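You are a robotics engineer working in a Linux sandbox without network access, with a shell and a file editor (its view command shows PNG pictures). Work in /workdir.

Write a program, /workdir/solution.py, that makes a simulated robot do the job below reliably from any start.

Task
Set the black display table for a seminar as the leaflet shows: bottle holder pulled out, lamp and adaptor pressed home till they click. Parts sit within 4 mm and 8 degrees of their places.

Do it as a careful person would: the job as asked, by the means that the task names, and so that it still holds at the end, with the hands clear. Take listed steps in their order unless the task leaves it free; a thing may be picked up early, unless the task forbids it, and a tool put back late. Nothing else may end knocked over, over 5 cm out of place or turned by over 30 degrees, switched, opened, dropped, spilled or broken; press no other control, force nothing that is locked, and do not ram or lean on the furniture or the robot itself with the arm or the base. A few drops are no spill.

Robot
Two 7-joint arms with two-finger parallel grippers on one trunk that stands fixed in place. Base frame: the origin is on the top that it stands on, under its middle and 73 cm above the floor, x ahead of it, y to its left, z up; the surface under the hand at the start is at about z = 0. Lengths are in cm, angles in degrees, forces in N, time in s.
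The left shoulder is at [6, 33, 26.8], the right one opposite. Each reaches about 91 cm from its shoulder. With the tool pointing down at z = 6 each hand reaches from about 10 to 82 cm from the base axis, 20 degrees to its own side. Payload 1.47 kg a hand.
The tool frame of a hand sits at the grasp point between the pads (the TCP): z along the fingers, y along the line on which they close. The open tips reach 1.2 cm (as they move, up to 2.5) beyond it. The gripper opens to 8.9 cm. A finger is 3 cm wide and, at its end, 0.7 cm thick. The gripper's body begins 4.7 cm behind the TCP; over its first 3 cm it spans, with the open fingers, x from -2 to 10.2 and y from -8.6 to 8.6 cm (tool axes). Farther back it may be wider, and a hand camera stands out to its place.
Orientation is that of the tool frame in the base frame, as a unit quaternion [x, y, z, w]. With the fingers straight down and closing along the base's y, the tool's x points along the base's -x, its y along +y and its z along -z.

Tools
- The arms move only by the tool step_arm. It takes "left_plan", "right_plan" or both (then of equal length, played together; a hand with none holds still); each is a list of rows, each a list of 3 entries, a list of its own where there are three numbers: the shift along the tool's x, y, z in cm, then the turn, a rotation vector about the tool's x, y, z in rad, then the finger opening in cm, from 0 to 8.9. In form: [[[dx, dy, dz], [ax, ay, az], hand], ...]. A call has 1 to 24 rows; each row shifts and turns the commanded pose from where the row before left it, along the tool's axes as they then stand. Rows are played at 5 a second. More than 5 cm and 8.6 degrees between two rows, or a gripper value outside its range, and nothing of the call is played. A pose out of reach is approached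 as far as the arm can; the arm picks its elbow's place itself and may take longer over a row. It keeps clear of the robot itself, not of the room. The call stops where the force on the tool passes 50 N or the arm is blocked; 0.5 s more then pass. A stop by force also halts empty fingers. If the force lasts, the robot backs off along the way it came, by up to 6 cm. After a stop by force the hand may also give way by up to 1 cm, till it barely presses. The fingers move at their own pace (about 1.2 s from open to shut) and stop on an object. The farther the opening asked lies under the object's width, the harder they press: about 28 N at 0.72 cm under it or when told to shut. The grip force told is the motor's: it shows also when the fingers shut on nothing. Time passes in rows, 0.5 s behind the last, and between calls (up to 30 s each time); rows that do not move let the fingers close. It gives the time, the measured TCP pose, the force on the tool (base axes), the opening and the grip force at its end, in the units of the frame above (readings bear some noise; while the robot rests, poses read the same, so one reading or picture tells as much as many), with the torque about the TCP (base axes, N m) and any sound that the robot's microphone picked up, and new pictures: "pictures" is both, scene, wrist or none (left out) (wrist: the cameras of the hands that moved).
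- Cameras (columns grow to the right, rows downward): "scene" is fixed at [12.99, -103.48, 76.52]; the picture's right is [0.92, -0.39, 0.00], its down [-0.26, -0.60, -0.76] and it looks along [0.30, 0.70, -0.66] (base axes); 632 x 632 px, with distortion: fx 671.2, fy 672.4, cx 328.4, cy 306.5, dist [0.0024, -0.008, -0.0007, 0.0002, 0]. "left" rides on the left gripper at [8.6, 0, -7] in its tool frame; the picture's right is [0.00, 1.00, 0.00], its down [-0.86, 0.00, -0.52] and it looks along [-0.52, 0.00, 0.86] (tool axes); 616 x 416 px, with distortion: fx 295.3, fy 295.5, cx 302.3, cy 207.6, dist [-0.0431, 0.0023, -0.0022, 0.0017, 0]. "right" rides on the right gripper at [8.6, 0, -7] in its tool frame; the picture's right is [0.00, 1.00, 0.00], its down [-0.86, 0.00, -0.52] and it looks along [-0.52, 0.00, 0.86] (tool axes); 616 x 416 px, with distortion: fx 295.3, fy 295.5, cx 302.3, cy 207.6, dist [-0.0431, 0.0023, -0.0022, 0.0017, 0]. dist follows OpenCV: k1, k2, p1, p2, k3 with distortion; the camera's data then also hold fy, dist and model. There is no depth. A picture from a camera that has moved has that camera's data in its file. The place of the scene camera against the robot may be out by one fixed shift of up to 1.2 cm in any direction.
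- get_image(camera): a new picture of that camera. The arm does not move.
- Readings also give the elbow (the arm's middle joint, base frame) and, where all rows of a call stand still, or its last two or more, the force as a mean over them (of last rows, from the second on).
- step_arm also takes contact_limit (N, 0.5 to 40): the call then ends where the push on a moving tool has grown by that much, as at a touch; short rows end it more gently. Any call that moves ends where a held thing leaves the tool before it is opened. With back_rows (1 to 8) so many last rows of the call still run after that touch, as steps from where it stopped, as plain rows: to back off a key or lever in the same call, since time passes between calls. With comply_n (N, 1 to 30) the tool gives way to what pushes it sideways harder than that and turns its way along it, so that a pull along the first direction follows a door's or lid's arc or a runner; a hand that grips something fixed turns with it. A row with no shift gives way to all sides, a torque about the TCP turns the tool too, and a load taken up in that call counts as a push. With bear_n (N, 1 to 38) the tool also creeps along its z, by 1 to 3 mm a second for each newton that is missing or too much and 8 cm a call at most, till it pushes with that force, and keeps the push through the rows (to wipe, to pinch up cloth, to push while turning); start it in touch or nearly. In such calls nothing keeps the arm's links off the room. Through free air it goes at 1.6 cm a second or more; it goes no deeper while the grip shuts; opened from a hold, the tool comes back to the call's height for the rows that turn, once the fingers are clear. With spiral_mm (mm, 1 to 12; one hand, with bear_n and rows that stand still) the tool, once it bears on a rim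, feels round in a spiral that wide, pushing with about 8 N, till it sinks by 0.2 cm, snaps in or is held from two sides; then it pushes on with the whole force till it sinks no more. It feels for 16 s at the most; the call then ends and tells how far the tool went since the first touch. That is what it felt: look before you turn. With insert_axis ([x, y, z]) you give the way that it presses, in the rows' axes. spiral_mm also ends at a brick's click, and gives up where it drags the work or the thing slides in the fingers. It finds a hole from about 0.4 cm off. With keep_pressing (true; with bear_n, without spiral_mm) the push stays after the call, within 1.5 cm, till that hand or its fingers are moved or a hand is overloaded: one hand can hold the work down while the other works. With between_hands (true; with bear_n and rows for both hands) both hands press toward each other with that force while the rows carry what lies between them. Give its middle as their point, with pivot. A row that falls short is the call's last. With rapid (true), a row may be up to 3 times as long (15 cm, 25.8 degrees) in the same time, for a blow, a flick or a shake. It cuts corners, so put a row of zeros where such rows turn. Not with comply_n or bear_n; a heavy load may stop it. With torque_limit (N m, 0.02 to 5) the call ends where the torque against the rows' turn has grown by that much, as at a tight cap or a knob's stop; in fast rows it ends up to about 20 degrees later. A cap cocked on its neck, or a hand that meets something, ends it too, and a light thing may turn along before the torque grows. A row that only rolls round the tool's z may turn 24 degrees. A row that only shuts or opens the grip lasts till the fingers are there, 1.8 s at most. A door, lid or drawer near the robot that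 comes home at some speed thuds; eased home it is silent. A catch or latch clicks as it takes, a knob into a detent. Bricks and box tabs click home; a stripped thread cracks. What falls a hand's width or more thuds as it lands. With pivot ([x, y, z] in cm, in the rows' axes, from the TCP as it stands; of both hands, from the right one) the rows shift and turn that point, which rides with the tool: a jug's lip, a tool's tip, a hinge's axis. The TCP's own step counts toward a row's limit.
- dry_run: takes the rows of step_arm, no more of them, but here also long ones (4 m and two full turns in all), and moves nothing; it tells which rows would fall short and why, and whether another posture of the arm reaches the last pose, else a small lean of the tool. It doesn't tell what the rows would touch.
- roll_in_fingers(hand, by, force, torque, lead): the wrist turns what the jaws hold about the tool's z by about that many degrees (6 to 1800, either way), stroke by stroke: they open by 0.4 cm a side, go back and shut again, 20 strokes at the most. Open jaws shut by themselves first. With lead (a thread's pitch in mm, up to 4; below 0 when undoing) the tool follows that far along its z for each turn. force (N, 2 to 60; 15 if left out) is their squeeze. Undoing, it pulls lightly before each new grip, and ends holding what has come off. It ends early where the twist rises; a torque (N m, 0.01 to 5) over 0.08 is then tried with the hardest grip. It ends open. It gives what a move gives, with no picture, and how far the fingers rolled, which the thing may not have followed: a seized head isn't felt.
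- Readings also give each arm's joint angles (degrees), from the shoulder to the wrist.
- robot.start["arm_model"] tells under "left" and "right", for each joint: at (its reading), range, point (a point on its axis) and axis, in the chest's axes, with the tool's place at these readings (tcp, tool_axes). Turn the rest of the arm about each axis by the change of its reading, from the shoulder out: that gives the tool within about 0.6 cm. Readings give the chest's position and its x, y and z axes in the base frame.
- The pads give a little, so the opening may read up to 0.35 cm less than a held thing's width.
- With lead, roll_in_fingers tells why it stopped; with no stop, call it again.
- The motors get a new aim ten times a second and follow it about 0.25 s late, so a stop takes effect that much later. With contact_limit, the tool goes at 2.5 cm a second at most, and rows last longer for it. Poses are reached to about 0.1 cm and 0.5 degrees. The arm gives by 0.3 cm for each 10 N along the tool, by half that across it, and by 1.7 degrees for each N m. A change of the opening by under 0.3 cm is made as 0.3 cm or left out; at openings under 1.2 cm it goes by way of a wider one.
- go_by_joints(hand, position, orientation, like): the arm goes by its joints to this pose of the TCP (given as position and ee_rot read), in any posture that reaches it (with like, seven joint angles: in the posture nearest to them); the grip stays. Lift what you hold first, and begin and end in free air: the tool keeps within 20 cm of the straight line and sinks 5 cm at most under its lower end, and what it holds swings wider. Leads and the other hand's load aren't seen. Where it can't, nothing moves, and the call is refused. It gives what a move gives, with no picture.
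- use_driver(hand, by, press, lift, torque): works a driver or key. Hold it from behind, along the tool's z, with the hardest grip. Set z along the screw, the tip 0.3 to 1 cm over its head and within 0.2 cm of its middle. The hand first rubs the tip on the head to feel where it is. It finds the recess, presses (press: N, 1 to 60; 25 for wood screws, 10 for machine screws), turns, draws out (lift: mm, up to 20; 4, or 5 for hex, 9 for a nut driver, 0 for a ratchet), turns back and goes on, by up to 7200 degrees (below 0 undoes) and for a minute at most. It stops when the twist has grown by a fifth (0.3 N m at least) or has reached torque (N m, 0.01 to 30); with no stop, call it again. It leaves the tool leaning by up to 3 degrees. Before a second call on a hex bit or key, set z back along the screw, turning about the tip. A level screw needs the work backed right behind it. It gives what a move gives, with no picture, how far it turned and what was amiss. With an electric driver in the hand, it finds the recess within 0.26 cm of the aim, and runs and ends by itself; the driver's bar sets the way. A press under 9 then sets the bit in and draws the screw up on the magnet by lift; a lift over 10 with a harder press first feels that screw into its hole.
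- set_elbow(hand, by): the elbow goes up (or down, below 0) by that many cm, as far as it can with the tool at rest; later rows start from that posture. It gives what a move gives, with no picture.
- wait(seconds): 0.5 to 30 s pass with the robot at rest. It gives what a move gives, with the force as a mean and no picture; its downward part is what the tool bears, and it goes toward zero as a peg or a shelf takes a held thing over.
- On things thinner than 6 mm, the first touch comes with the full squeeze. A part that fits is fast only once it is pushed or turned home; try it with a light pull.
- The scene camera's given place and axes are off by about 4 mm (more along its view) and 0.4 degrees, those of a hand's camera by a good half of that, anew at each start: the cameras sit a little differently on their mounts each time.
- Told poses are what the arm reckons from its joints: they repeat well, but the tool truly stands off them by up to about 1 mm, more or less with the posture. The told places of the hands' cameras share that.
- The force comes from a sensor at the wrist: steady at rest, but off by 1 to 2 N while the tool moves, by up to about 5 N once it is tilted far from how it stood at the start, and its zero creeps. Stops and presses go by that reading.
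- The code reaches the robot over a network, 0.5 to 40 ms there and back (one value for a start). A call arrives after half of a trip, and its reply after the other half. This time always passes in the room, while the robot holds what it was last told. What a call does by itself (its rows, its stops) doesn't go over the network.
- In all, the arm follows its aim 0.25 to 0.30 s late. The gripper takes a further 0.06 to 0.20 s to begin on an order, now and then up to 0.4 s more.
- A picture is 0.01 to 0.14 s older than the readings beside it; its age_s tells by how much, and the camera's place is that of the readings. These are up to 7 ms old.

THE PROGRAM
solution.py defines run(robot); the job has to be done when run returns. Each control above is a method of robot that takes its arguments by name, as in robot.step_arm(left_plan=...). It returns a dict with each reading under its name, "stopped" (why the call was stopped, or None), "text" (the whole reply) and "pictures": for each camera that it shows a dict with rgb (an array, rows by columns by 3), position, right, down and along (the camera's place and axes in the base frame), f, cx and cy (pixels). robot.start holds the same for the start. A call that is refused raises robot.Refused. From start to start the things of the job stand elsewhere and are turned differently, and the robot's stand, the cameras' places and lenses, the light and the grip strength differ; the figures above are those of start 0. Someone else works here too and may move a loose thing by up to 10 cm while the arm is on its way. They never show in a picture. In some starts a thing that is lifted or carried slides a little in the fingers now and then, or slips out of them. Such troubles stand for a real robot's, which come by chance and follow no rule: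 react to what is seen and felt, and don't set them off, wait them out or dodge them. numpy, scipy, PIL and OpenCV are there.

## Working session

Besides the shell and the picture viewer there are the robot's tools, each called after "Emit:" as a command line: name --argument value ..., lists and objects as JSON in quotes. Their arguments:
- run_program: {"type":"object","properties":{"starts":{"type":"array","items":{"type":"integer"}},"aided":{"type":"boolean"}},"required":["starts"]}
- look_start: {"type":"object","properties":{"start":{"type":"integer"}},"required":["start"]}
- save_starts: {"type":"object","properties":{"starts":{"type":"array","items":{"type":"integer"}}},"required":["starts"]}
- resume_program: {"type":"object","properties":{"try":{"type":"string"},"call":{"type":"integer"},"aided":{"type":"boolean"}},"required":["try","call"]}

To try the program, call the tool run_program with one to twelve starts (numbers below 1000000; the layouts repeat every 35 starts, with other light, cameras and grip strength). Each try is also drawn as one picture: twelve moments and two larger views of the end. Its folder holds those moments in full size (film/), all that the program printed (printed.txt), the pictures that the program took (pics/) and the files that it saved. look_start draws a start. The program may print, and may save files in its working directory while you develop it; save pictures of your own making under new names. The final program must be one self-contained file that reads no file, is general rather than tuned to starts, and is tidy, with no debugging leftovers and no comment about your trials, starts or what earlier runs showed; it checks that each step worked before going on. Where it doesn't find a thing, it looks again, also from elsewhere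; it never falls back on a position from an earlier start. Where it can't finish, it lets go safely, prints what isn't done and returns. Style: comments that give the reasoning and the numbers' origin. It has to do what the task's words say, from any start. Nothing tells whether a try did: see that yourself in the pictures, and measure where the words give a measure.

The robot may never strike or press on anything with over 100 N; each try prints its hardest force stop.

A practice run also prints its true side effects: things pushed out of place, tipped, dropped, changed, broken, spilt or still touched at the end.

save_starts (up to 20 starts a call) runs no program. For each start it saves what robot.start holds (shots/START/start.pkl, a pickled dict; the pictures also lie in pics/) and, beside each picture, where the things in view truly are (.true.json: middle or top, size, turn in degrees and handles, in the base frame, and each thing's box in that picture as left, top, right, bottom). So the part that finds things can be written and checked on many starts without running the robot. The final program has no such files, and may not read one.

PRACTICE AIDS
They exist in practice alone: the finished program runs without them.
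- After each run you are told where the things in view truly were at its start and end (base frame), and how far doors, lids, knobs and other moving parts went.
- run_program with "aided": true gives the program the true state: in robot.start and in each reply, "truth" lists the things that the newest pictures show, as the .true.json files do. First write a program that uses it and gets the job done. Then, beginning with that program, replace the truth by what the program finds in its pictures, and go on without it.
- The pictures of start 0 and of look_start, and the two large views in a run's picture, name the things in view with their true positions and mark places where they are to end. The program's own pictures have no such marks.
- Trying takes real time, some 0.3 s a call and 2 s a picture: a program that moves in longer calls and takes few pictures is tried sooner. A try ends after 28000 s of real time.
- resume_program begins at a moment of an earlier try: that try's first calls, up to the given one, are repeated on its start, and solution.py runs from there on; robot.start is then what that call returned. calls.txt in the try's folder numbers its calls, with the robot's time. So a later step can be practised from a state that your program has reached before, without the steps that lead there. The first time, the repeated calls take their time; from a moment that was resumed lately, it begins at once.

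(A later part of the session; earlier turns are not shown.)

```bash
cd /workdir; ls; ls runs runs/008_start1; cat runs/008_start1/log.txt | head -150; wc -l src/* dev/*.py
```

```text
dev
pics
runs
shots
solution.py
src
start0
v
runs:
002_start1
004_start1
005_start1
006_start1
007_start1
008_start1

runs/008_start1:
calls.pkl
calls.txt
film
film.png
log.txt
pics
printed.txt
solution.py
go left [24.0, 56.0, 40.0] [-51.6, -33.8, -0.1, 119.0, -0.1, 94.8, -51.3] 0.47
go right [18.78, -19.04, 13.95] [47.2, -61.1, 0.3, 175.2, 0.2, 66.0, -52.7] 0.44
   # 9 get_image None taken
view call 9 [18.8, -19.08, 13.99] F [0.0, 0.0, -0.1] op 8.87 0.1 [19.0, -20.3, 2.2] -170.0 0
   # 12 step_arm 16.6 stopped in row 1 (right hand): the force on the tool changed by as much as was asked; the commanded pose now lies on the row's line, as far along as the tool got
   # 15 get_image None taken
held call 15 [18.98, -20.21, 9.86] F [-0.8, 0.8, 2.5] op 0.0 15.8 [19.0, -20.3, 2.2] -170.0 0
   # 18 get_image None taken
lifted call 18 [18.94, -20.35, 10.61] F [-0.3, 0.0, -0.4] op 0.0 15.8 [19.0, -20.3, 2.2] -170.0 0
go right [39.62, -15.05, 15.28] [28.7, -10.8, -0.7, 141.7, 0.0, 49.4, -151.8] 1.35
   # 24 get_image None taken
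hover call 24 [39.64, -15.12, 13.3] F [-0.4, -0.1, -0.2] op 0.0 15.5 [19.0, -20.3, 2.2] -170.0 0
   # 27 get_image None taken
touch call 27 [39.69, -15.02, 8.25] F [-0.1, -0.2, 0.2] op 0.0 15.4 [19.0, -20.3, 2.2] -170.0 0
bear 5 [39.67, -15.06, 7.13] [-1.3, -0.7, 5.0]
   # 30 get_image None taken
pressed call 30 [39.67, -15.06, 7.13] F [-1.5, -0.7, 5.0] op 0.0 15.8 [19.0, -20.3, 2.2] -170.0 0
reckoned [39.67, -15.06, 4.65]
   # 35 get_image None taken
left call 35 [39.62, -15.06, 13.94] F [-0.2, -0.1, -0.1] op 8.87 0.1 [19.0, -20.3, 2.2] -170.0 0
go right [24.0, -56.0, 40.0] [-51.6, -33.7, -0.4, 118.9, -0.2, 94.9, -51.9] 0.32
go left [43.36, 12.19, 21.56] [28.5, -7.1, 0.6, 126.9, 0.1, 60.0, -91.0] 2.73
   # 45 get_image None taken
view call 45 [43.4, 12.16, 21.57] F [0.0, 0.4, 0.1] op 8.87 0.0 [44.0, 13.3, 7.1] -127.0 0
   # 51 get_image None taken
held call 51 [43.95, 13.33, 12.27] F [0.1, 0.3, 0.3] op 1.4 27.4 [43.9, 13.3, 7.1] -127.0 0
   # 54 get_image None taken
lifted call 54 [44.03, 13.34, 17.27] F [0.3, 0.2, -0.3] op 1.4 27.9 [44.0, 13.3, 12.1] -127.0 0
go left [33.0, 5.0, 36.0] [46.3, -17.1, -0.1, 112.7, -0.1, 84.4, -44.0] 0.18
go right [33.0, -11.31, 34.8] [6.2, -41.6, 0.2, 148.0, 57.5, 75.4, 79.9] 0.04
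   # 60 get_image None taken
side call 60 [33.02, -11.35, 34.74] F [3.0, 0.4, -1.6] op 8.87 0.0 [33.0, 5.0, 30.9] -97.0 0
go left [33.0, 5.0, 36.0] [44.5, -16.9, 1.3, 112.5, 0.4, 84.5, 45.6] 0.02
   # 63 get_image None taken
side call 63 [33.02, -11.35, 34.74] F [2.9, 0.3, -1.4] op 8.87 0.1 [33.1, 5.0, 30.9] -7.0 0
go right [24.0, -56.0, 40.0] [-51.4, -33.8, -0.4, 119.0, -0.2, 94.7, -51.6] 0.06
go left [39.62, -16.7, 21.44] [56.4, 26.1, -0.7, 84.3, 0.5, 69.7, 145.5] 0.5
   # 71 get_image None taken
hover call 71 [39.66, -16.67, 19.4] F [0.6, 0.4, -0.1] op 1.4 27.5 [39.7, -16.6, 14.3] 84.0 0
   # 72 step_arm 101.4 stopped in row 17 (left hand): the force on the tool changed by as much as was asked; the commanded pose now lies on the row's line, as far along as the tool got
   # 74 get_image None taken
touch call 74 [39.72, -16.71, 15.75] F [0.3, 0.0, 0.1] op 1.4 28.1 [39.7, -16.7, 10.6] 84.0 0
bear 4 [39.74, -16.71, 15.74] [0.1, 0.2, 4.0]
   # 77 get_image None taken
pressed call 77 [39.75, -16.72, 15.74] F [0.0, 0.2, 4.2] op 1.4 27.8 [39.8, -16.7, 10.6] 83.0 0
reckoned [39.78, -16.73, 10.54]
   # 82 get_image None taken
left call 82 [39.7, -16.68, 22.51] F [0.3, 0.3, -0.1] op 8.87 0.1 [39.8, -16.6, 10.6] 83.0 0
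go left [46.86, 16.99, 21.56] [23.2, -5.1, -1.8, 124.7, -0.1, 60.4, -98.5] 0.11
   # 86 get_image None taken
view call 86 [46.84, 17.0, 21.58] F [0.0, -0.1, -0.1] op 8.87 0.1 [39.8, -16.6, 10.6] 83.0 0
   # 92 get_image None taken
held call 92 [47.54, 18.1, 12.29] F [0.3, 0.0, 0.2] op 1.4 27.8 [39.8, -16.6, 10.6] 83.0 0
   # 95 get_image None taken
lifted call 95 [47.55, 18.11, 17.32] F [0.3, -0.1, 0.0] op 1.4 27.9 [39.8, -16.6, 10.6] 83.0 0
go left [39.62, -13.4, 21.44] [55.5, 20.4, -1.7, 92.7, 0.6, 67.0, 143.7] 0.79
   # 101 get_image None taken
hover call 101 [39.71, -13.37, 19.47] F [0.4, 0.1, 0.1] op 1.4 27.5 [39.8, -16.6, 10.6] 83.0 0
   # 102 step_arm 144.1 stopped in row 17 (left hand): the force on the tool changed by as much as was asked; the commanded pose now lies on the row's line, as far along as the tool got
   # 104 get_image None taken
touch call 104 [39.7, -13.43, 15.78] F [0.3, 0.3, 0.4] op 1.4 27.7 [39.8, -16.6, 10.6] 83.0 0
bear 4 [39.73, -13.48, 15.78] [-0.6, 1.2, 4.7]
   # 107 get_image None taken
pressed call 107 [39.73, -13.48, 15.78] F [-0.6, 0.8, 4.6] op 1.4 28.1 [39.8, -16.6, 10.6] 83.0 0
reckoned [39.73, -13.52, 10.58]
   # 112 get_image None taken
left call 112 [39.65, -13.42, 22.52] F [0.3, 0.0, 0.0] op 8.87 0.0 [39.8, -16.6, 10.6] 83.0 0
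go left [24.0, 56.0, 40.0] [-51.5, -33.7, -0.2, 118.9, -0.1, 94.7, -51.7] 0.91
   REFUSED go_by_joints it found no way there; nothing moved
   90 src/10_geometry.py
  157 src/20_shapes.py
  167 src/30_camera.py
  109 src/40_parts.py
  147 src/50_arm.py
  205 src/55_motion.py
   56 dev/base.py
    9 dev/build.py
   30 dev/data.py
   18 dev/e1.py
   28 dev/e2.py
   25 dev/e3.py
   42 dev/e4.py
   73 dev/e5.py
   61 dev/kin.py
   44 dev/m_table.py
   28 dev/meas.py
   18 dev/mont.py
   24 dev/rec.py
 1331 total
```

```bash
cd /workdir; cat src/10_geometry.py src/20_shapes.py src/30_camera.py
```

```text
import functools
import heapq
import itertools

import cv2
import numpy as np
from scipy.spatial.transform import Rotation

HANDS = ("left", "right")
UP = np.array([0.0, 0.0, 1.0])


class Trouble(Exception):
    """A step did not work; the message says what was seen or felt."""


# ---------------------------------------------------------------------------
# Poses: 4 x 4 matrices, lengths in cm, angles in degrees unless named otherwise
# ---------------------------------------------------------------------------

def at(x=0.0, y=0.0, z=0.0):
    pose = np.eye(4)
    pose[:3, 3] = x, y, z
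    return pose


def turn(axis, degrees):
    i, j = {"x": (1, 2), "y": (2, 0), "z": (0, 1)}[axis]
    c, s = np.cos(np.radians(degrees)), np.sin(np.radians(degrees))
    pose = np.eye(4)
    pose[i, i], pose[i, j], pose[j, i], pose[j, j] = c, -s, s, c
    return pose


def flat(x, y, yaw, z=0.0):
    return at(x, y, z) @ turn("z", yaw)


def twist(six):
    """The pose made of a shift (cm) and a rotation vector (rad)."""
    pose = at(*six[:3])
    pose[:3, :3] = cv2.Rodrigues(np.array(six[3:], float))[0]
    return pose


def rotation_vector(pose):
    return cv2.Rodrigues(np.ascontiguousarray(pose[:3, :3]))[0].ravel()


def inverse(pose):
    back = np.eye(4)
    back[:3, :3] = pose[:3, :3].T
    back[:3, 3] = -pose[:3, :3].T @ pose[:3, 3]
    return back


def carry(pose, points):
    return np.asarray(points, float) @ pose[:3, :3].T + pose[:3, 3]


def place_of(pose):
    return pose[:3, 3]


def yaw_of(pose):
    return np.degrees(np.arctan2(pose[1, 0], pose[0, 0]))


def length(vectors):
    return np.linalg.norm(vectors, axis=-1)


def unit(vectors):
    return vectors / np.maximum(length(vectors), 1e-9)[..., None]


def gap(a, b):
    """Distance (cm) and angle (degrees) between two poses."""
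    return length(place_of(a) - place_of(b)), np.degrees(length(rotation_vector(inverse(a) @ b)))


def between(a, b, share):
    """The pose that share of the way from a to b, along a straight line."""
    pose = a @ twist([0, 0, 0, *(share * rotation_vector(inverse(a) @ b))])
    pose[:3, 3] = place_of(a) + share * (place_of(b) - place_of(a))
    return pose


# Fingers straight down, closing along y, the hand's camera on the robot's side.
DOWN = turn("y", 180)
# ---------------------------------------------------------------------------
# Shapes: what a thing looks like (pieces, marks) and what room it takes (boxes)
# ---------------------------------------------------------------------------

def box_corners(low, high):
    return np.array(list(itertools.product(*zip(low, high))), float)


def ring(radius, z, x=0.0, y=0.0, count=24):
    angle = np.linspace(0, 2 * np.pi, count, endpoint=False)
    return np.column_stack([x + radius * np.cos(angle), y + radius * np.sin(angle), np.full(count, z)])


def oblong(x, y, z, deep, wide):
    """The corners of a level rectangle about (x, y), anticlockwise."""
    return np.array([(x + i * deep / 2, y + j * wide / 2, z) for i, j in ((-1, -1), (1, -1), (1, 1), (-1, 1))])


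def along(corners, spacing, closed=True):
    """Evenly spaced points on a polyline, with its direction there and each point's leg."""
    if closed:
        corners = np.vstack([corners, corners[:1]])
    legs = np.diff(corners, axis=0)
    ends = np.cumsum(length(legs))
    count = max(2, int(round(ends[-1] / spacing)))
    way = (np.arange(count) + 0.5) * ends[-1] / count
    leg = np.searchsorted(ends, way)
    directions = unit(legs[leg])
    return corners[leg + 1] - (ends[leg] - way)[:, None] * directions, directions, leg


class Piece:
    """A convex piece of a thing: the hull of its corners, with edges rounded by radius."""

    def __init__(self, corners, paint=None, radius=0.0):
        self.corners, self.paint, self.radius = np.array(corners, float), paint, radius

    @classmethod
    def box(cls, low, high, paint=None, radius=0.0):
        return cls(box_corners(np.add(low, radius), np.subtract(high, radius)), paint, radius)


class Mark:
    """A line on a face, anticlockwise about the face's normal. paint is the colour on
    its left, or 'light' or 'dark' if that side is just the lighter or darker one."""

    def __init__(self, corners, paint=None, normal=UP, closed=True):
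        self.corners, self.paint = np.array(corners, float), paint
        self.normal, self.closed = np.array(normal, float), closed


class Lines:
    """Points on the lines that a camera sees of a shape, in the shape's frame."""

    def __init__(self, points, directions, outward, paints, sources):
        self.points, self.directions, self.outward = points, directions, outward
        self.paints, self.sources = paints, sources

    def only(self, keep):
        return Lines(self.points[keep], self.directions[keep], self.outward[keep],
                     self.paints[keep], self.sources[keep])

    def __len__(self):
        return len(self.points)


class Shape:
    def __init__(self, pieces=(), marks=(), spacing=0.3):
        self.pieces, self.marks, self.spacing = list(pieces), list(marks), spacing
        self.middle = np.vstack([part.corners for part in self.pieces + self.marks]).mean(axis=0)

    def lines(self, eye, coarser=1.0):
        """The pieces' outlines and the marks that face the eye."""
        spacing = self.spacing * coarser
        ahead = unit(self.middle - eye)
        across = unit(np.cross(ahead, np.eye(3)[np.argmin(np.abs(ahead))]))
        screen = np.array([across, np.cross(ahead, across)]).T

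        def on_screen(points):
            return (points - eye) @ screen / np.maximum((points - eye) @ ahead, 0.5)[:, None]

        found, hulls = [], []
        for piece in self.pieces:
            order = cv2.convexHull(on_screen(piece.corners).astype(np.float32), returnPoints=False).ravel()
            rim = piece.corners[order]
            points, directions, _ = along(rim, spacing)
            outward = unit(np.cross(directions, points - eye))
            outward *= np.sign(((points - piece.corners.mean(axis=0)) * outward).sum(axis=1))[:, None]
            found.append([points + piece.radius * outward, directions, outward, piece.paint])
            grown = np.vstack([rim, found[-1][0]])
            hulls.append(cv2.convexHull(on_screen(grown).astype(np.float32))[:, 0])
        # Where two pieces overlap in the picture, neither shows an outline.
        for i, part in enumerate(found):
            spots = on_screen(part[0] + 0.1 * part[2])
            free = np.ones(len(spots), bool)
            for hull in hulls[:i] + hulls[i + 1:]:
                side, reach = np.roll(hull, -1, axis=0) - hull, spots[:, None] - hull
                free &= (side[:, 0] * reach[..., 1] - side[:, 1] * reach[..., 0] < 0).any(axis=1)
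            part[:3] = [column[free] for column in part[:3]]
        for mark in self.marks:
            points, directions, _ = along(mark.corners, spacing, mark.closed)
            facing = unit(eye - points) @ mark.normal > 0.25
            found.append([points[facing], directions[facing],
                          np.cross(directions[facing], mark.normal), mark.paint])
        return Lines(*(np.vstack([part[i] for part in found]) for i in range(3)),
                     np.concatenate([np.full(len(part[0]), part[3] or "", "U8") for part in found]),
                     np.concatenate([np.full(len(part[0]), i) for i, part in enumerate(found)]))


class Box:
    """A box from low to high in the frame pose, its upright edges rounded by corner."""

    def __init__(self, low, high, corner=0.0, pose=np.eye(4)):
        self.low, self.high = np.array(low, float), np.array(high, float)
        self.corner, self.pose = corner, pose

    def placed(self, pose):
        return Box(self.low, self.high, self.corner, pose @ self.pose)

    def hides(self, eye, points, margin=0.0):
        """Which of the points lie behind this box, seen from the eye."""
        back = inverse(self.pose)
        start = carry(back, eye)
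        ray = carry(back, points) - start
        ray[np.abs(ray) < 1e-9] = 1e-9
        one, other = (self.low - margin - start) / ray, (self.high + margin - start) / ray
        enter, leave = np.minimum(one, other).max(axis=1), np.maximum(one, other).min(axis=1)
        return (enter < leave) & (leave > 0) & (enter < 1 - (0.05 + 2 * margin) / length(ray))

    def spheres(self):
        """The box filled with spheres, for a thing that the hand carries."""
        size = self.high - self.low
        radius = max(min(size.min() / 2, 0.8), min(self.corner, size.min() / 2))
        steps = [np.linspace(low + radius, high - radius, int(np.ceil((high - low - 2 * radius) / 1.5 - 1e-6)) + 1)
                 for low, high in zip(self.low, self.high)]
        centres = carry(self.pose, list(itertools.product(*steps)))
        return np.column_stack([centres, np.full(len(centres), radius)])


class Obstacles:
    """Boxes, stacked so that many spheres can be tested against them at once."""

    def __init__(self, boxes):
        backs = np.array([at(*-(box.low + box.high) / 2) @ inverse(box.pose) for box in boxes])
        self.turns, self.shifts = backs[:, :3, :3].reshape(-1, 3).T, backs[:, :3, 3]
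        self.corners = np.array([box.corner for box in boxes])
        self.halves = np.array([(box.high - box.low) / 2 - [box.corner, box.corner, 0] for box in boxes])

    def clearances(self, spheres):
        """Each sphere's distance from the nearest box; below 0 inside."""
        local = (spheres[:, :3] @ self.turns).reshape(len(spheres), -1, 3) + self.shifts
        over = np.abs(local) - self.halves
        level = (np.hypot(np.maximum(over[..., 0], 0), np.maximum(over[..., 1], 0))
                 + np.minimum(over[..., :2].max(axis=-1), 0) - self.corners)
        distance = (np.hypot(np.maximum(level, 0), np.maximum(over[..., 2], 0))
                    + np.minimum(np.maximum(level, over[..., 2]), 0))
        return distance.min(axis=1) - spheres[:, 3]
# ---------------------------------------------------------------------------
# Pictures, and fitting shapes to the edges in them
# ---------------------------------------------------------------------------

def step_up(value, low, high):
    return np.clip((value - low) / (high - low), 0, 1)


def paint_map(rgb, paint):
    """How well each pixel matches a colour, 0 to 1. Colour ratios are used, so that
    shade and exposure do not matter; rgb has been balanced to white."""
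    red, green, blue = np.moveaxis(np.log(rgb + 6.0), -1, 0)
    if paint == "green":
        return step_up(green - red, -0.09, 0.0) * step_up(green - blue, 0.35, 0.6)
    if paint == "blue":
        return step_up(blue - red, 0.25, 0.55) * step_up(blue - green, 0.08, 0.2) * step_up(green - red, 0, 0.15)
    if paint == "purple":
        return step_up(blue - green, 0.25, 0.5) * step_up(red - green, 0.03, 0.2)
    if paint == "teal":
        return step_up(green - red, 0.25, 0.55) * step_up(green - blue, -0.15, -0.03)
    if paint == "white":
        return step_up(np.hypot(red - blue, 2 * green - red - blue), 0.36, 0.2) * step_up(green, 4.0, 4.6)
    return step_up(green, 4.6, 3.9)  # black


def pick(image, pixels):
    """The image's values at sub-pixel places of any shape."""
    spots = pixels.reshape(-1, 2).astype(np.float32)
    # OpenCV takes maps of fewer than 32767 columns only.
    padded = np.resize(spots, (-(-len(spots) // 1024), 1024, 2))
    values = cv2.remap(image, padded, None, cv2.INTER_LINEAR, borderMode=cv2.BORDER_REPLICATE)
    return values.reshape(-1, *image.shape[2:])[:len(spots)].reshape(*pixels.shape[:-1], *image.shape[2:])


class Camera:
    """What is learned about one camera: the error of its mount and its colour cast."""

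    def __init__(self):
        self.error = np.eye(4)
        self.gain = np.ones(3, np.float32)


def finger_boxes(opening):
    """The fingers and their links as they hide things from the hand's camera."""
    half, tip = opening / 2, tip_reach(opening)
    boxes = []
    for side in (np.eye(4), turn("z", 180)):
        boxes += [Box((-1.7, half, tip - 1.4), (1.7, half + 0.85, tip + 0.12), pose=side),
                  Box((-1.75, half, tip - 4.0), (1.75, half + 1.45, tip - 1.1), pose=side),
                  Box((-1.9, half, -9), (1.9, half + 5, tip - 3.2), pose=side)]
    return boxes + [Box((-3.5, -5.4, -15), (3.0, 5.4, -4.2))]


class Shot:
    """One picture with its camera. tool and opening are given for a hand's camera."""

    def __init__(self, picture, camera, tool=None, opening=None):
        self.camera, self.tool = camera, tool
        self.raw = picture["rgb"]
        self.focal = np.array([picture["f"], picture.get("fy", picture["f"])])
        self.centre = np.array([picture["cx"], picture["cy"]])
        self.dist = np.array(picture.get("dist", np.zeros(5)), float)
        self.told = at(*picture["position"])
        self.told[:3, :3] = Rotation.from_matrix(
            np.column_stack([picture["right"], picture["down"], picture["along"]])).as_matrix()
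        self.own = [] if tool is None else [box.placed(tool) for box in finger_boxes(opening)]
        self.smooth = cv2.GaussianBlur(self.raw.astype(np.float32), (0, 0), 0.6)
        self.maps = {}

    @property
    def pose(self):
        return self.told @ self.camera.error

    @property
    def eye(self):
        return place_of(self.pose)

    def painted(self, paint):
        key = (paint, *self.camera.gain)
        if key not in self.maps:
            self.maps[key] = paint_map(self.smooth * self.camera.gain, paint).astype(np.float32)
        return self.maps[key]

    def project(self, points):
        local = carry(inverse(self.pose), points)
        # Far outside the picture the lens model folds back, so such rays are clipped.
        x, y = np.moveaxis(np.clip(local[..., :2] / np.maximum(local[..., 2:], 0.1), -1.8, 1.8), -1, 0)
        k1, k2, p1, p2, k3 = self.dist
        r2 = x * x + y * y
        radial = 1 + r2 * (k1 + r2 * (k2 + r2 * k3))
        return self.centre + self.focal * np.stack([x * radial + 2 * p1 * x * y + p2 * (r2 + 2 * x * x),
                                                    y * radial + 2 * p2 * x * y + p1 * (r2 + 2 * y * y)], axis=-1)

    def on_level(self, pixels, z):
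        """Where the rays through these pixels meet the height z."""
        matrix = np.array([[self.focal[0], 0, self.centre[0]], [0, self.focal[1], self.centre[1]], [0, 0, 1]])
        spots = cv2.undistortPoints(np.array(pixels, float).reshape(-1, 1, 2), matrix, self.dist)[:, 0]
        rays = np.column_stack([spots, np.ones(len(spots))]) @ self.pose[:3, :3].T
        return self.eye + rays * ((z - self.eye[2]) / np.minimum(rays[:, 2], -0.05))[:, None]

    def sees(self, points, boxes=(), border=4):
        """Which points are in the picture and not behind the fingers or the boxes."""
        points = np.atleast_2d(points)
        pixels = self.project(points)
        seen = ((pixels > border) & (pixels < np.array(self.raw.shape[1::-1]) - 1 - border)).all(axis=1)
        seen &= (points - self.eye) @ self.pose[:3, 2] > 2
        for box in self.own:
            seen &= ~box.hides(self.eye, points)
        for box in boxes:
            seen &= ~box.hides(self.eye, points, margin=0.15)
        return seen

    def lines(self, shape, pose, boxes=(), coarser=1.0):
        """The lines of the shape that this picture should show."""
        lines = shape.lines(carry(inverse(pose), self.eye), coarser)
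        if not len(lines):
            return lines
        return lines.only(self.sees(carry(pose, lines.points + 0.02 * lines.outward), boxes))

    def draw(self, lines, pose):
        """The lines' pixels, and unit vectors across them that point outward."""
        pixels = self.project(carry(pose, lines.points))
        onward = unit(self.project(carry(pose, lines.points + 0.02 * lines.directions)) - pixels)
        across = onward[:, ::-1] * [1, -1]
        outward = self.project(carry(pose, lines.points + 0.02 * lines.outward)) - pixels
        return pixels, across * np.where((across * outward).sum(axis=1) < 0, -1, 1)[:, None]

    def edge_strength(self, pixels, across, paints, reach):
        """Offsets across each line (pixels), and how much each looks like its edge."""
        offsets = np.arange(-reach - 2, reach + 2.1, 0.5)
        spots = pixels[:, None] + offsets[:, None] * across[:, None]
        sideways = 1.2 * across[:, None, ::-1] * [1, -1]
        colour = sum(pick(self.smooth, spots + k * sideways) for k in (-1, 0, 1)) / 3
        change = colour[:, 5:-3] - colour[:, 3:-5]
        # Contrast counts against the brightness there; 25 levels keep grain in the dark down.
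        strength = length(change) / (length(colour[:, 1:-7] + colour[:, 7:-1]) / 2 + 25)
        for paint in set(paints) - {""}:
            rows = paints == paint
            if paint in ("light", "dark"):
                strength[rows] *= (change[rows].sum(axis=-1) < 0) == (paint == "light")
            else:
                match = pick(self.painted(paint), spots[rows])
                strength[rows] *= 0.25 + 0.75 * np.clip(match[:, :-8] - match[:, 8:], 0, 1)
        return offsets[4:-4], strength

    def edges(self, pixels, across, paints, reach):
        """The best edge within reach across each line: its offset, and a weight 0 to 1."""
        offsets, strength = self.edge_strength(pixels, across, paints, reach + 0.5)
        before, middle, after = strength[:, :-2], strength[:, 1:-1], strength[:, 2:]
        offsets = offsets[1:-1]
        merit = np.sqrt(middle) * (middle >= before) * (middle > after) * np.exp(-0.5 * (offsets / reach) ** 2)
        best = (np.arange(len(pixels)), merit.argmax(axis=1))
        bend = np.minimum(before[best] - 2 * middle[best] + after[best], -1e-9)
        offset = offsets[best[1]] + 0.25 * np.clip((before[best] - after[best]) / bend, -1, 1)
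        return offset, (merit[best] > 0) * step_up(middle[best], 0.015, 0.07)

    def slopes(self, points, across):
        """Pixels across each line for a cm along each base axis."""
        pixels = self.project(points)
        return np.column_stack([((self.project(points + 0.01 * axis) - pixels) * across).sum(axis=1) * 100
                                for axis in np.eye(3)])


def lever(points, slopes, frame):
    """Pixels for each cm and rad by which the points move in that frame."""
    local, slopes = carry(inverse(frame), points), slopes @ frame[:3, :3]
    return np.hstack([slopes, np.cross(local, slopes)])
```

```bash
cd /workdir; cat src/40_parts.py src/50_arm.py
```

```text
# ---------------------------------------------------------------------------
# The things of the job. Sizes were measured with the hand cameras and by touch.
# ---------------------------------------------------------------------------

# The table's frame: origin on the worktop under the middle of its front edge,
# x away from the robot, y to the left.
TOP = 6.7                      # height of the table's top
POCKET = (9.92, 6.85)          # for the pen block; its rim stands 0.2 proud
SOCKET = (10.42, -10.11)       # for the adaptor; its plate stands 0.3 proud
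LAMP_FOOT = (9.92, -22.29)     # for the post; its rim stands 0.2 proud
SLOT_X, LONG_SLOT_Y, SHORT_SLOT_Y = 2.74, -1.49, -18.43
SLOT_WIDTH, SLOT_DEPTH = 1.46, 1.3
HOLDER_Y, HOLDER_TRAVEL = 18.3, 8.6
KNOB = at(-0.95, HOLDER_Y, 6.1)

TABLE = Shape(marks=[
    Mark(oblong(*POCKET, TOP + 0.2, 4.15, 6.95), "light"),
    Mark(oblong(*SOCKET, TOP + 0.15, 8.39, 8.39), "light"),
    Mark(oblong(*LAMP_FOOT, TOP + 0.2, 2.11, 2.11), "light"),
    Mark(oblong(SLOT_X, LONG_SLOT_Y, TOP, SLOT_WIDTH, 23.41), "dark"),
    Mark(oblong(SLOT_X, SHORT_SLOT_Y, TOP, SLOT_WIDTH, 8.43), "dark")], spacing=0.4)
TABLE_BOXES = [Box((0, -27.3, 4.9), (40.2, 27.3, TOP), corner=3), Box((2, -19, 0), (38, 23, 4.9))]
WORKTOP = Box((-60, -200, -20), (200, 200, 0))
# Other jobs stand to both sides, with leaflets of their own at the back, before the wall.
SURROUNDINGS = [Box((-15, 46, 0), (45, 110, 7)), Box((13, 53, 0), (45, 110, 35)),
                Box((-15, -110, 0), (45, -47, 7)), Box((10, -110, 0), (45, -49, 35)),
                Box((42, -200, 0), (60, 200, 200))]

# The leaflet's frame lies under the middle of its lower edge; it leans back by 27 degrees.
LEAFLET_BOXES = [Box((0, -21, 0), (1, 21, 29.7), pose=at(0, 0, TOP) @ turn("y", 27)),
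                 Box((7, -21, TOP), (19.3, 21, TOP + 14))]


def centred(size, corner=0.0):
    return Box(-np.array(size) / 2, np.array(size) / 2, corner)


class Grip:
    """A way to hold a part: the tool's pose in the part's frame, and the width held."""

    def __init__(self, tool, width, cost):
        self.tool, self.width, self.cost = tool, width, cost


def grips_from_above(point, yaws, width, bite, cost=0.0, pitches=(0, 15, -15, 30, -30)):
    """Grips whose tips reach bite under the point. The tool may pitch between the
    pads; it then stays higher, so that the tips' corners go no deeper."""
    return [Grip(at(*point) @ at(0, 0, 1.5 * abs(np.sin(np.radians(pitch))) - bite) @ turn("z", yaw)
                 @ DOWN @ turn("y", pitch) @ at(0, 0, -tip_reach(width)), width, cost + abs(pitch) / 15)
            for yaw in yaws for pitch in pitches]


class Part:
    """A loose thing. Its frame lies in its middle, z up as it stands."""

    def __init__(self, name, shape, boxes, grips=(), alike=(0,)):
        self.name, self.shape, self.boxes, self.grips = name, shape, boxes, list(grips)
        self.alike = [turn("z", yaw) for yaw in alike]   # turns that leave it the same
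        self.spheres = np.vstack([box.spheres() for box in boxes])
        self.pose = None

    def placed(self):
        return [] if self.pose is None else [box.placed(self.pose) for box in self.boxes]


BLOCK_HOLES = (-1.65, 1.65)
HUB = 5.6     # the lamp head's socket lies this far along its x
ALL_ROUND = range(0, 360, 30)


def make_parts():
    def marker(name):
        return Part(name, Shape([Piece(np.vstack([ring(0.6, 2.2), ring(0.52, 5.8)]), "purple", 0.1),
                                 Piece(np.vstack([ring(0.6, -5.8), ring(0.6, 2.0)]), "white", 0.1)]),
                    [centred((1.4, 1.4, 11.8), 0.7)],
                    grips_from_above((0, 0, 5.9), ALL_ROUND, 1.4, 3.2), ALL_ROUND)

    parts = [
        Part("pen block",
             Shape([Piece.box((-3, -1.6, -2.2), (3, 1.6, 2.2), "green", 0.1)]),
             [centred((6, 3.2, 4.4))],
             grips_from_above((0, 0, 2.2), (0, 180), 3.2, 1.8)
             + grips_from_above((0, 0, 2.2), (90, 270), 6.0, 1.8, cost=0.7), (0, 180)),
        marker("first marker"), marker("second marker"),
        Part("adaptor",
             Shape([Piece.box((-2.2, -1.5, -1.05), (2.2, 1.5, 2.95), "blue", 0.45)]),
             [centred((4.4, 3, 5.9))],
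             grips_from_above((0, 0, 2.95), (0, 180), 3.0, 3.0)
             + grips_from_above((0, 0, 2.95), (90, 270), 4.4, 3.0, cost=0.7), (0, 180)),
        Part("lamp post",
             Shape([Piece.box((-0.6, -0.6, -8.5), (0.6, 0.6, 8.5), None, 0.05)]),
             [centred((1.2, 1.2, 17))],
             grips_from_above((0, 0, 8.5), (0, 90, 180, 270), 1.2, 3.5), (0, 90, 180, 270)),
        Part("lamp head",
             Shape([Piece.box((-6.9, -1.3, 0.1), (6.9, 1.3, 1), "white", 0.15),
                    Piece.box((4.3, -1.3, -1), (6.9, 1.3, 0.1), "white", 0.05)]),
             [centred((13.8, 2.6, 2))],
             grips_from_above((5.3, 0, 1), (0, 180), 2.6, 1.6)),
        Part("bottle",
             Shape([Piece(np.vstack([ring(1.5, 6.55), ring(1.5, 8.25)]), "teal", 0.05)]),
             [Box((-2.9, -2.9, -8.3), (2.9, 2.9, 3.7), 2.9), Box((-2.3, -2.3, 1.7), (2.3, 2.3, 6.3), 2.3),
              Box((-1.55, -1.55, 5.2), (1.55, 1.55, 8.3), 1.55)],
             grips_from_above((0, 0, 8.3), ALL_ROUND, 3.1, 1.8), ALL_ROUND),
        # The devices' screens face along their -y.
        Part("tablet", Shape([Piece.box((-10.65, -0.4, -6.9), (10.65, 0.4, 6.9), None, 0.3)]),
             [centred((21.3, 1, 13.8))], grips_from_above((0, 0, 6.9), (0, 180), 0.8, 3.5)),
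        Part("phone", Shape([Piece.box((-3.4, -0.4, -7), (3.4, 0.4, 7), None, 0.3)]),
             [centred((6.8, 0.8, 14))], grips_from_above((0, 0, 7), (0, 180), 0.8, 3.5))]
    return {part.name: part for part in parts}
# ---------------------------------------------------------------------------
# The arms' kinematics and outline
# ---------------------------------------------------------------------------

WIDE = 8.9


def tip_reach(opening):
    """How far the tips stand beyond the TCP: the fingers swing on 5.5 cm links,
    from 1.2 cm when open to 2.5 cm when shut."""
    return np.sqrt(5.5 ** 2 - (opening / 2 - 0.9) ** 2) - 3.0


@functools.lru_cache(maxsize=64)
def hand_spheres(opening):
    """The hand as spheres (x, y, z, radius) in the tool frame, sized from pictures
    of one hand taken by the other. The first FINGER_SPHERES are the pads."""
    half, tip = opening / 2, tip_reach(opening)
    spheres = []
    for side in (-1, 1):
        spheres += [(x, side * (half + 0.35), tip - back, 0.35)
                    for x in (-1.15, -0.4, 0.4, 1.15) for back in (0.35, 1.0)]
        spheres += [(x, side * (half + 0.65), tip - back, 0.65)
                    for x in (-0.95, 0, 0.95) for back in (1.9, 2.9)]
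    for side in (-1, 1):
        knuckle = np.array([half + 1.2, tip - 4.3])
        corner = np.array([4.1 + 0.39 * opening, -4.3 - 0.033 * opening ** 2])
        spheres += [(x, side * (half + 1.0), tip - 4.1, 1.0) for x in (-0.6, 0.6)]
        for share in (0.35, 0.7, 1.0):
            y, z = knuckle + share * (corner - knuckle)
            spheres.append((0, side * y, z, 0.75 + 0.4 * share))
        spheres.append((0, side * (corner[0] + 4.5) / 2, (corner[1] - 8.5) / 2, 1.1))
        spheres += [(x, side * y, -5.9, 1.5) for x in (-1.3, 1.3) for y in (1.3, 3.8)]
        spheres += [(0, side * 2.1, -9.0, 3.3), (0, side * 1.3, -12.5, 3.8),
                    (-4.2, side * 0.8, -9.5, 2.3)]
    spheres += [(9.4, 0, -7.8, 2.1), (7.0, 0, -9.8, 1.2), (5.0, 0, -11.2, 1.2), (0, -4.3, -16.5, 1.3)]
    spheres += [(0, 0, z, 4.0) for z in (-16, -19, -22, -25)]
    return np.array(spheres)


FINGER_SPHERES = 28


def moved_spheres(pose, spheres):
    """The spheres carried to a pose, or to each of a stack of poses."""
    centres = spheres[:, :3] @ np.swapaxes(pose[..., :3, :3], -1, -2) + pose[..., None, :3, 3]
    return np.concatenate([centres, np.broadcast_to(spheres[:, 3:], centres.shape[:-1] + (1,))], axis=-1)


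class Chain:
    """One arm's joints, from robot.start['arm_model']. Angles in rad."""

    def __init__(self, start, hand):
        model = start["arm_model"][hand]
        chest = at(*start["chest position"])
        chest[:3, :3] = np.array(start["chest axes"], float).T
        self.zero = np.radians(model["at"])
        self.low, self.high = np.radians(model["range"]).T
        self.points = carry(chest, model["point"])
        self.axes = unit(np.array(model["axis"]) @ chest[:3, :3].T)
        self.tool = at(*carry(chest, model["tcp"]))
        self.tool[:3, :3] = Rotation.from_matrix(
            chest[:3, :3] @ np.array(model["tool_axes"]).T).as_matrix()
        self.cross = np.array([np.cross(np.eye(3), axis) for axis in self.axes])
        self.shoulder = self.points[0]
        # The arms are mirror images: one counts its odd joints the other way.
        self.sense = np.sign(self.axes[0, 2])

    def forward(self, joints):
        """The tool's pose, and a point on each joint's axis with that axis.
        joints may also be a stack of postures."""
        angle = (joints - self.zero)[..., None, None]
        steps = np.zeros(joints.shape + (4, 4))
        steps[..., :3, :3] = np.eye(3) + np.sin(angle) * self.cross + (1 - np.cos(angle)) * (self.cross @ self.cross)
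        steps[..., :3, 3] = self.points - (steps[..., :3, :3] @ self.points[..., None])[..., 0]
        steps[..., 3, 3] = 1
        for i in range(1, 7):
            steps[..., i, :, :] = steps[..., i - 1, :, :] @ steps[..., i, :, :]
        turns = steps[..., :3, :3]
        return (steps[..., 6, :, :] @ self.tool, (turns @ self.points[..., None])[..., 0] + steps[..., :3, 3],
                (turns @ self.axes[..., None])[..., 0])

    def follow(self, pose, joints):
        """The joints near the given ones that put the tool at pose, else None.
        Joint 3, which swings the elbow, stays."""
        joints, free = joints.copy(), [0, 1, 3, 4, 5, 6]
        for _ in range(25):
            tool, points, axes = self.forward(joints)
            # 30 cm, about a link's length, weighs as much as one radian.
            error = np.r_[(place_of(pose) - place_of(tool)) / 30,
                          rotation_vector(pose[:3, :3] @ tool[:3, :3].T)]
            if length(error) < 1e-3:
                return joints
            slope = np.vstack([np.cross(axes, place_of(tool) - points).T / 30, axes.T])[:, free]
            step = np.linalg.solve(slope.T @ slope + 1e-4 * np.eye(6), slope.T @ error)
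            joints[free] += step / max(1.0, np.abs(step[:-1]).max() / 0.6)
        return None

    def room(self, joints):
        """Degrees to the nearest joint limit."""
        return np.degrees(min((joints - self.low).min(), (self.high - joints).min()))

    def solve(self, pose, swing=0.0):
        """Elbow-up joints for pose, with joint 3 at swing degrees, else None."""
        wrist = carry(pose, [0, 0, -24.7]) - self.shoulder
        if length(wrist) > 72.5:
            return None
        bearing = np.arctan2(wrist[1], wrist[0])
        swing = np.radians(swing)
        joints = np.array([self.sense * bearing - 0.7 * swing, -0.3, swing, 2.0, 0, 1.4, 0])
        rolled = rotation_vector(inverse(self.forward(joints)[0]) @ pose)[2]
        joints[6] = self.sense * rolled
        joints = self.follow(pose, joints)
        if joints is None:
            return None
        joints[6] = (joints[6] + np.pi) % (2 * np.pi) - np.pi
        return joints if self.room(joints) > 1.5 else None

    def link_spheres(self, points, axes):
        """The links as spheres, from the foot out. Each link bulges to one side."""
        shoulder, top, elbow, wrist = (points[..., i, :] for i in (1, 2, 3, 5))
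        first, second, third = (self.sense * axes[..., i, :] for i in (1, 3, 5))
        upper, fore = unit(top - shoulder), self.sense * axes[..., 4, :]
        rows = [(shoulder - drop * UP, 5.0) for drop in (25, 20, 15, 10, 5)]
        rows += [(shoulder, 5.2), (shoulder + 7.5 * first, 5.0), (shoulder + 7.5 * first + 7 * upper, 4.8),
                 (shoulder + 3 * first + 14 * upper, 5.0), (shoulder + 21 * upper, 4.8),
                 (elbow, 5.0), (elbow - 7 * second, 4.8), ((elbow + wrist - 24 * fore) / 2 - 7 * second, 4.5),
                 (wrist - 23 * fore - 2 * second, 4.6), (wrist - 17 * fore, 4.2),
                 (wrist - 12 * fore - 2 * third, 4.2), (wrist - 6 * fore - 6 * third, 3.8),
                 (wrist - 6 * third, 4.0), (wrist, 4.4)]
        centres = np.stack([centre for centre, _ in rows], axis=-2)
        radii = np.broadcast_to([[radius] for _, radius in rows], centres.shape[:-1] + (1,))
        return np.concatenate([centres, radii], axis=-1)


# Which of link_spheres belong to the column and upper arm, and which to the forearm.
NEAR_LINKS, FAR_LINKS = slice(0, 10), slice(14, None)

# The camera mast between the arms, with its foot.
MAST = np.array([(0, 0, 3, 4.7), (0, 0, 8, 4.0), (4, 0, 11.5, 3.2), (0, 0, 11.5, 3.2), (-6.5, 0, 11.5, 3.4)]
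                + [(-15 * share, 0, 12 + 54 * share, 2.0) for share in np.linspace(0, 1, 20)] + [(-11, 0, 79, 6)])


def sphere_gaps(ones, others):
    """For each posture, the least gap between two sets of spheres."""
    apart = length(ones[..., :, None, :3] - others[..., None, :, :3])
    return (apart - ones[..., :, None, 3] - others[..., None, :, 3]).min(axis=(-1, -2))
```

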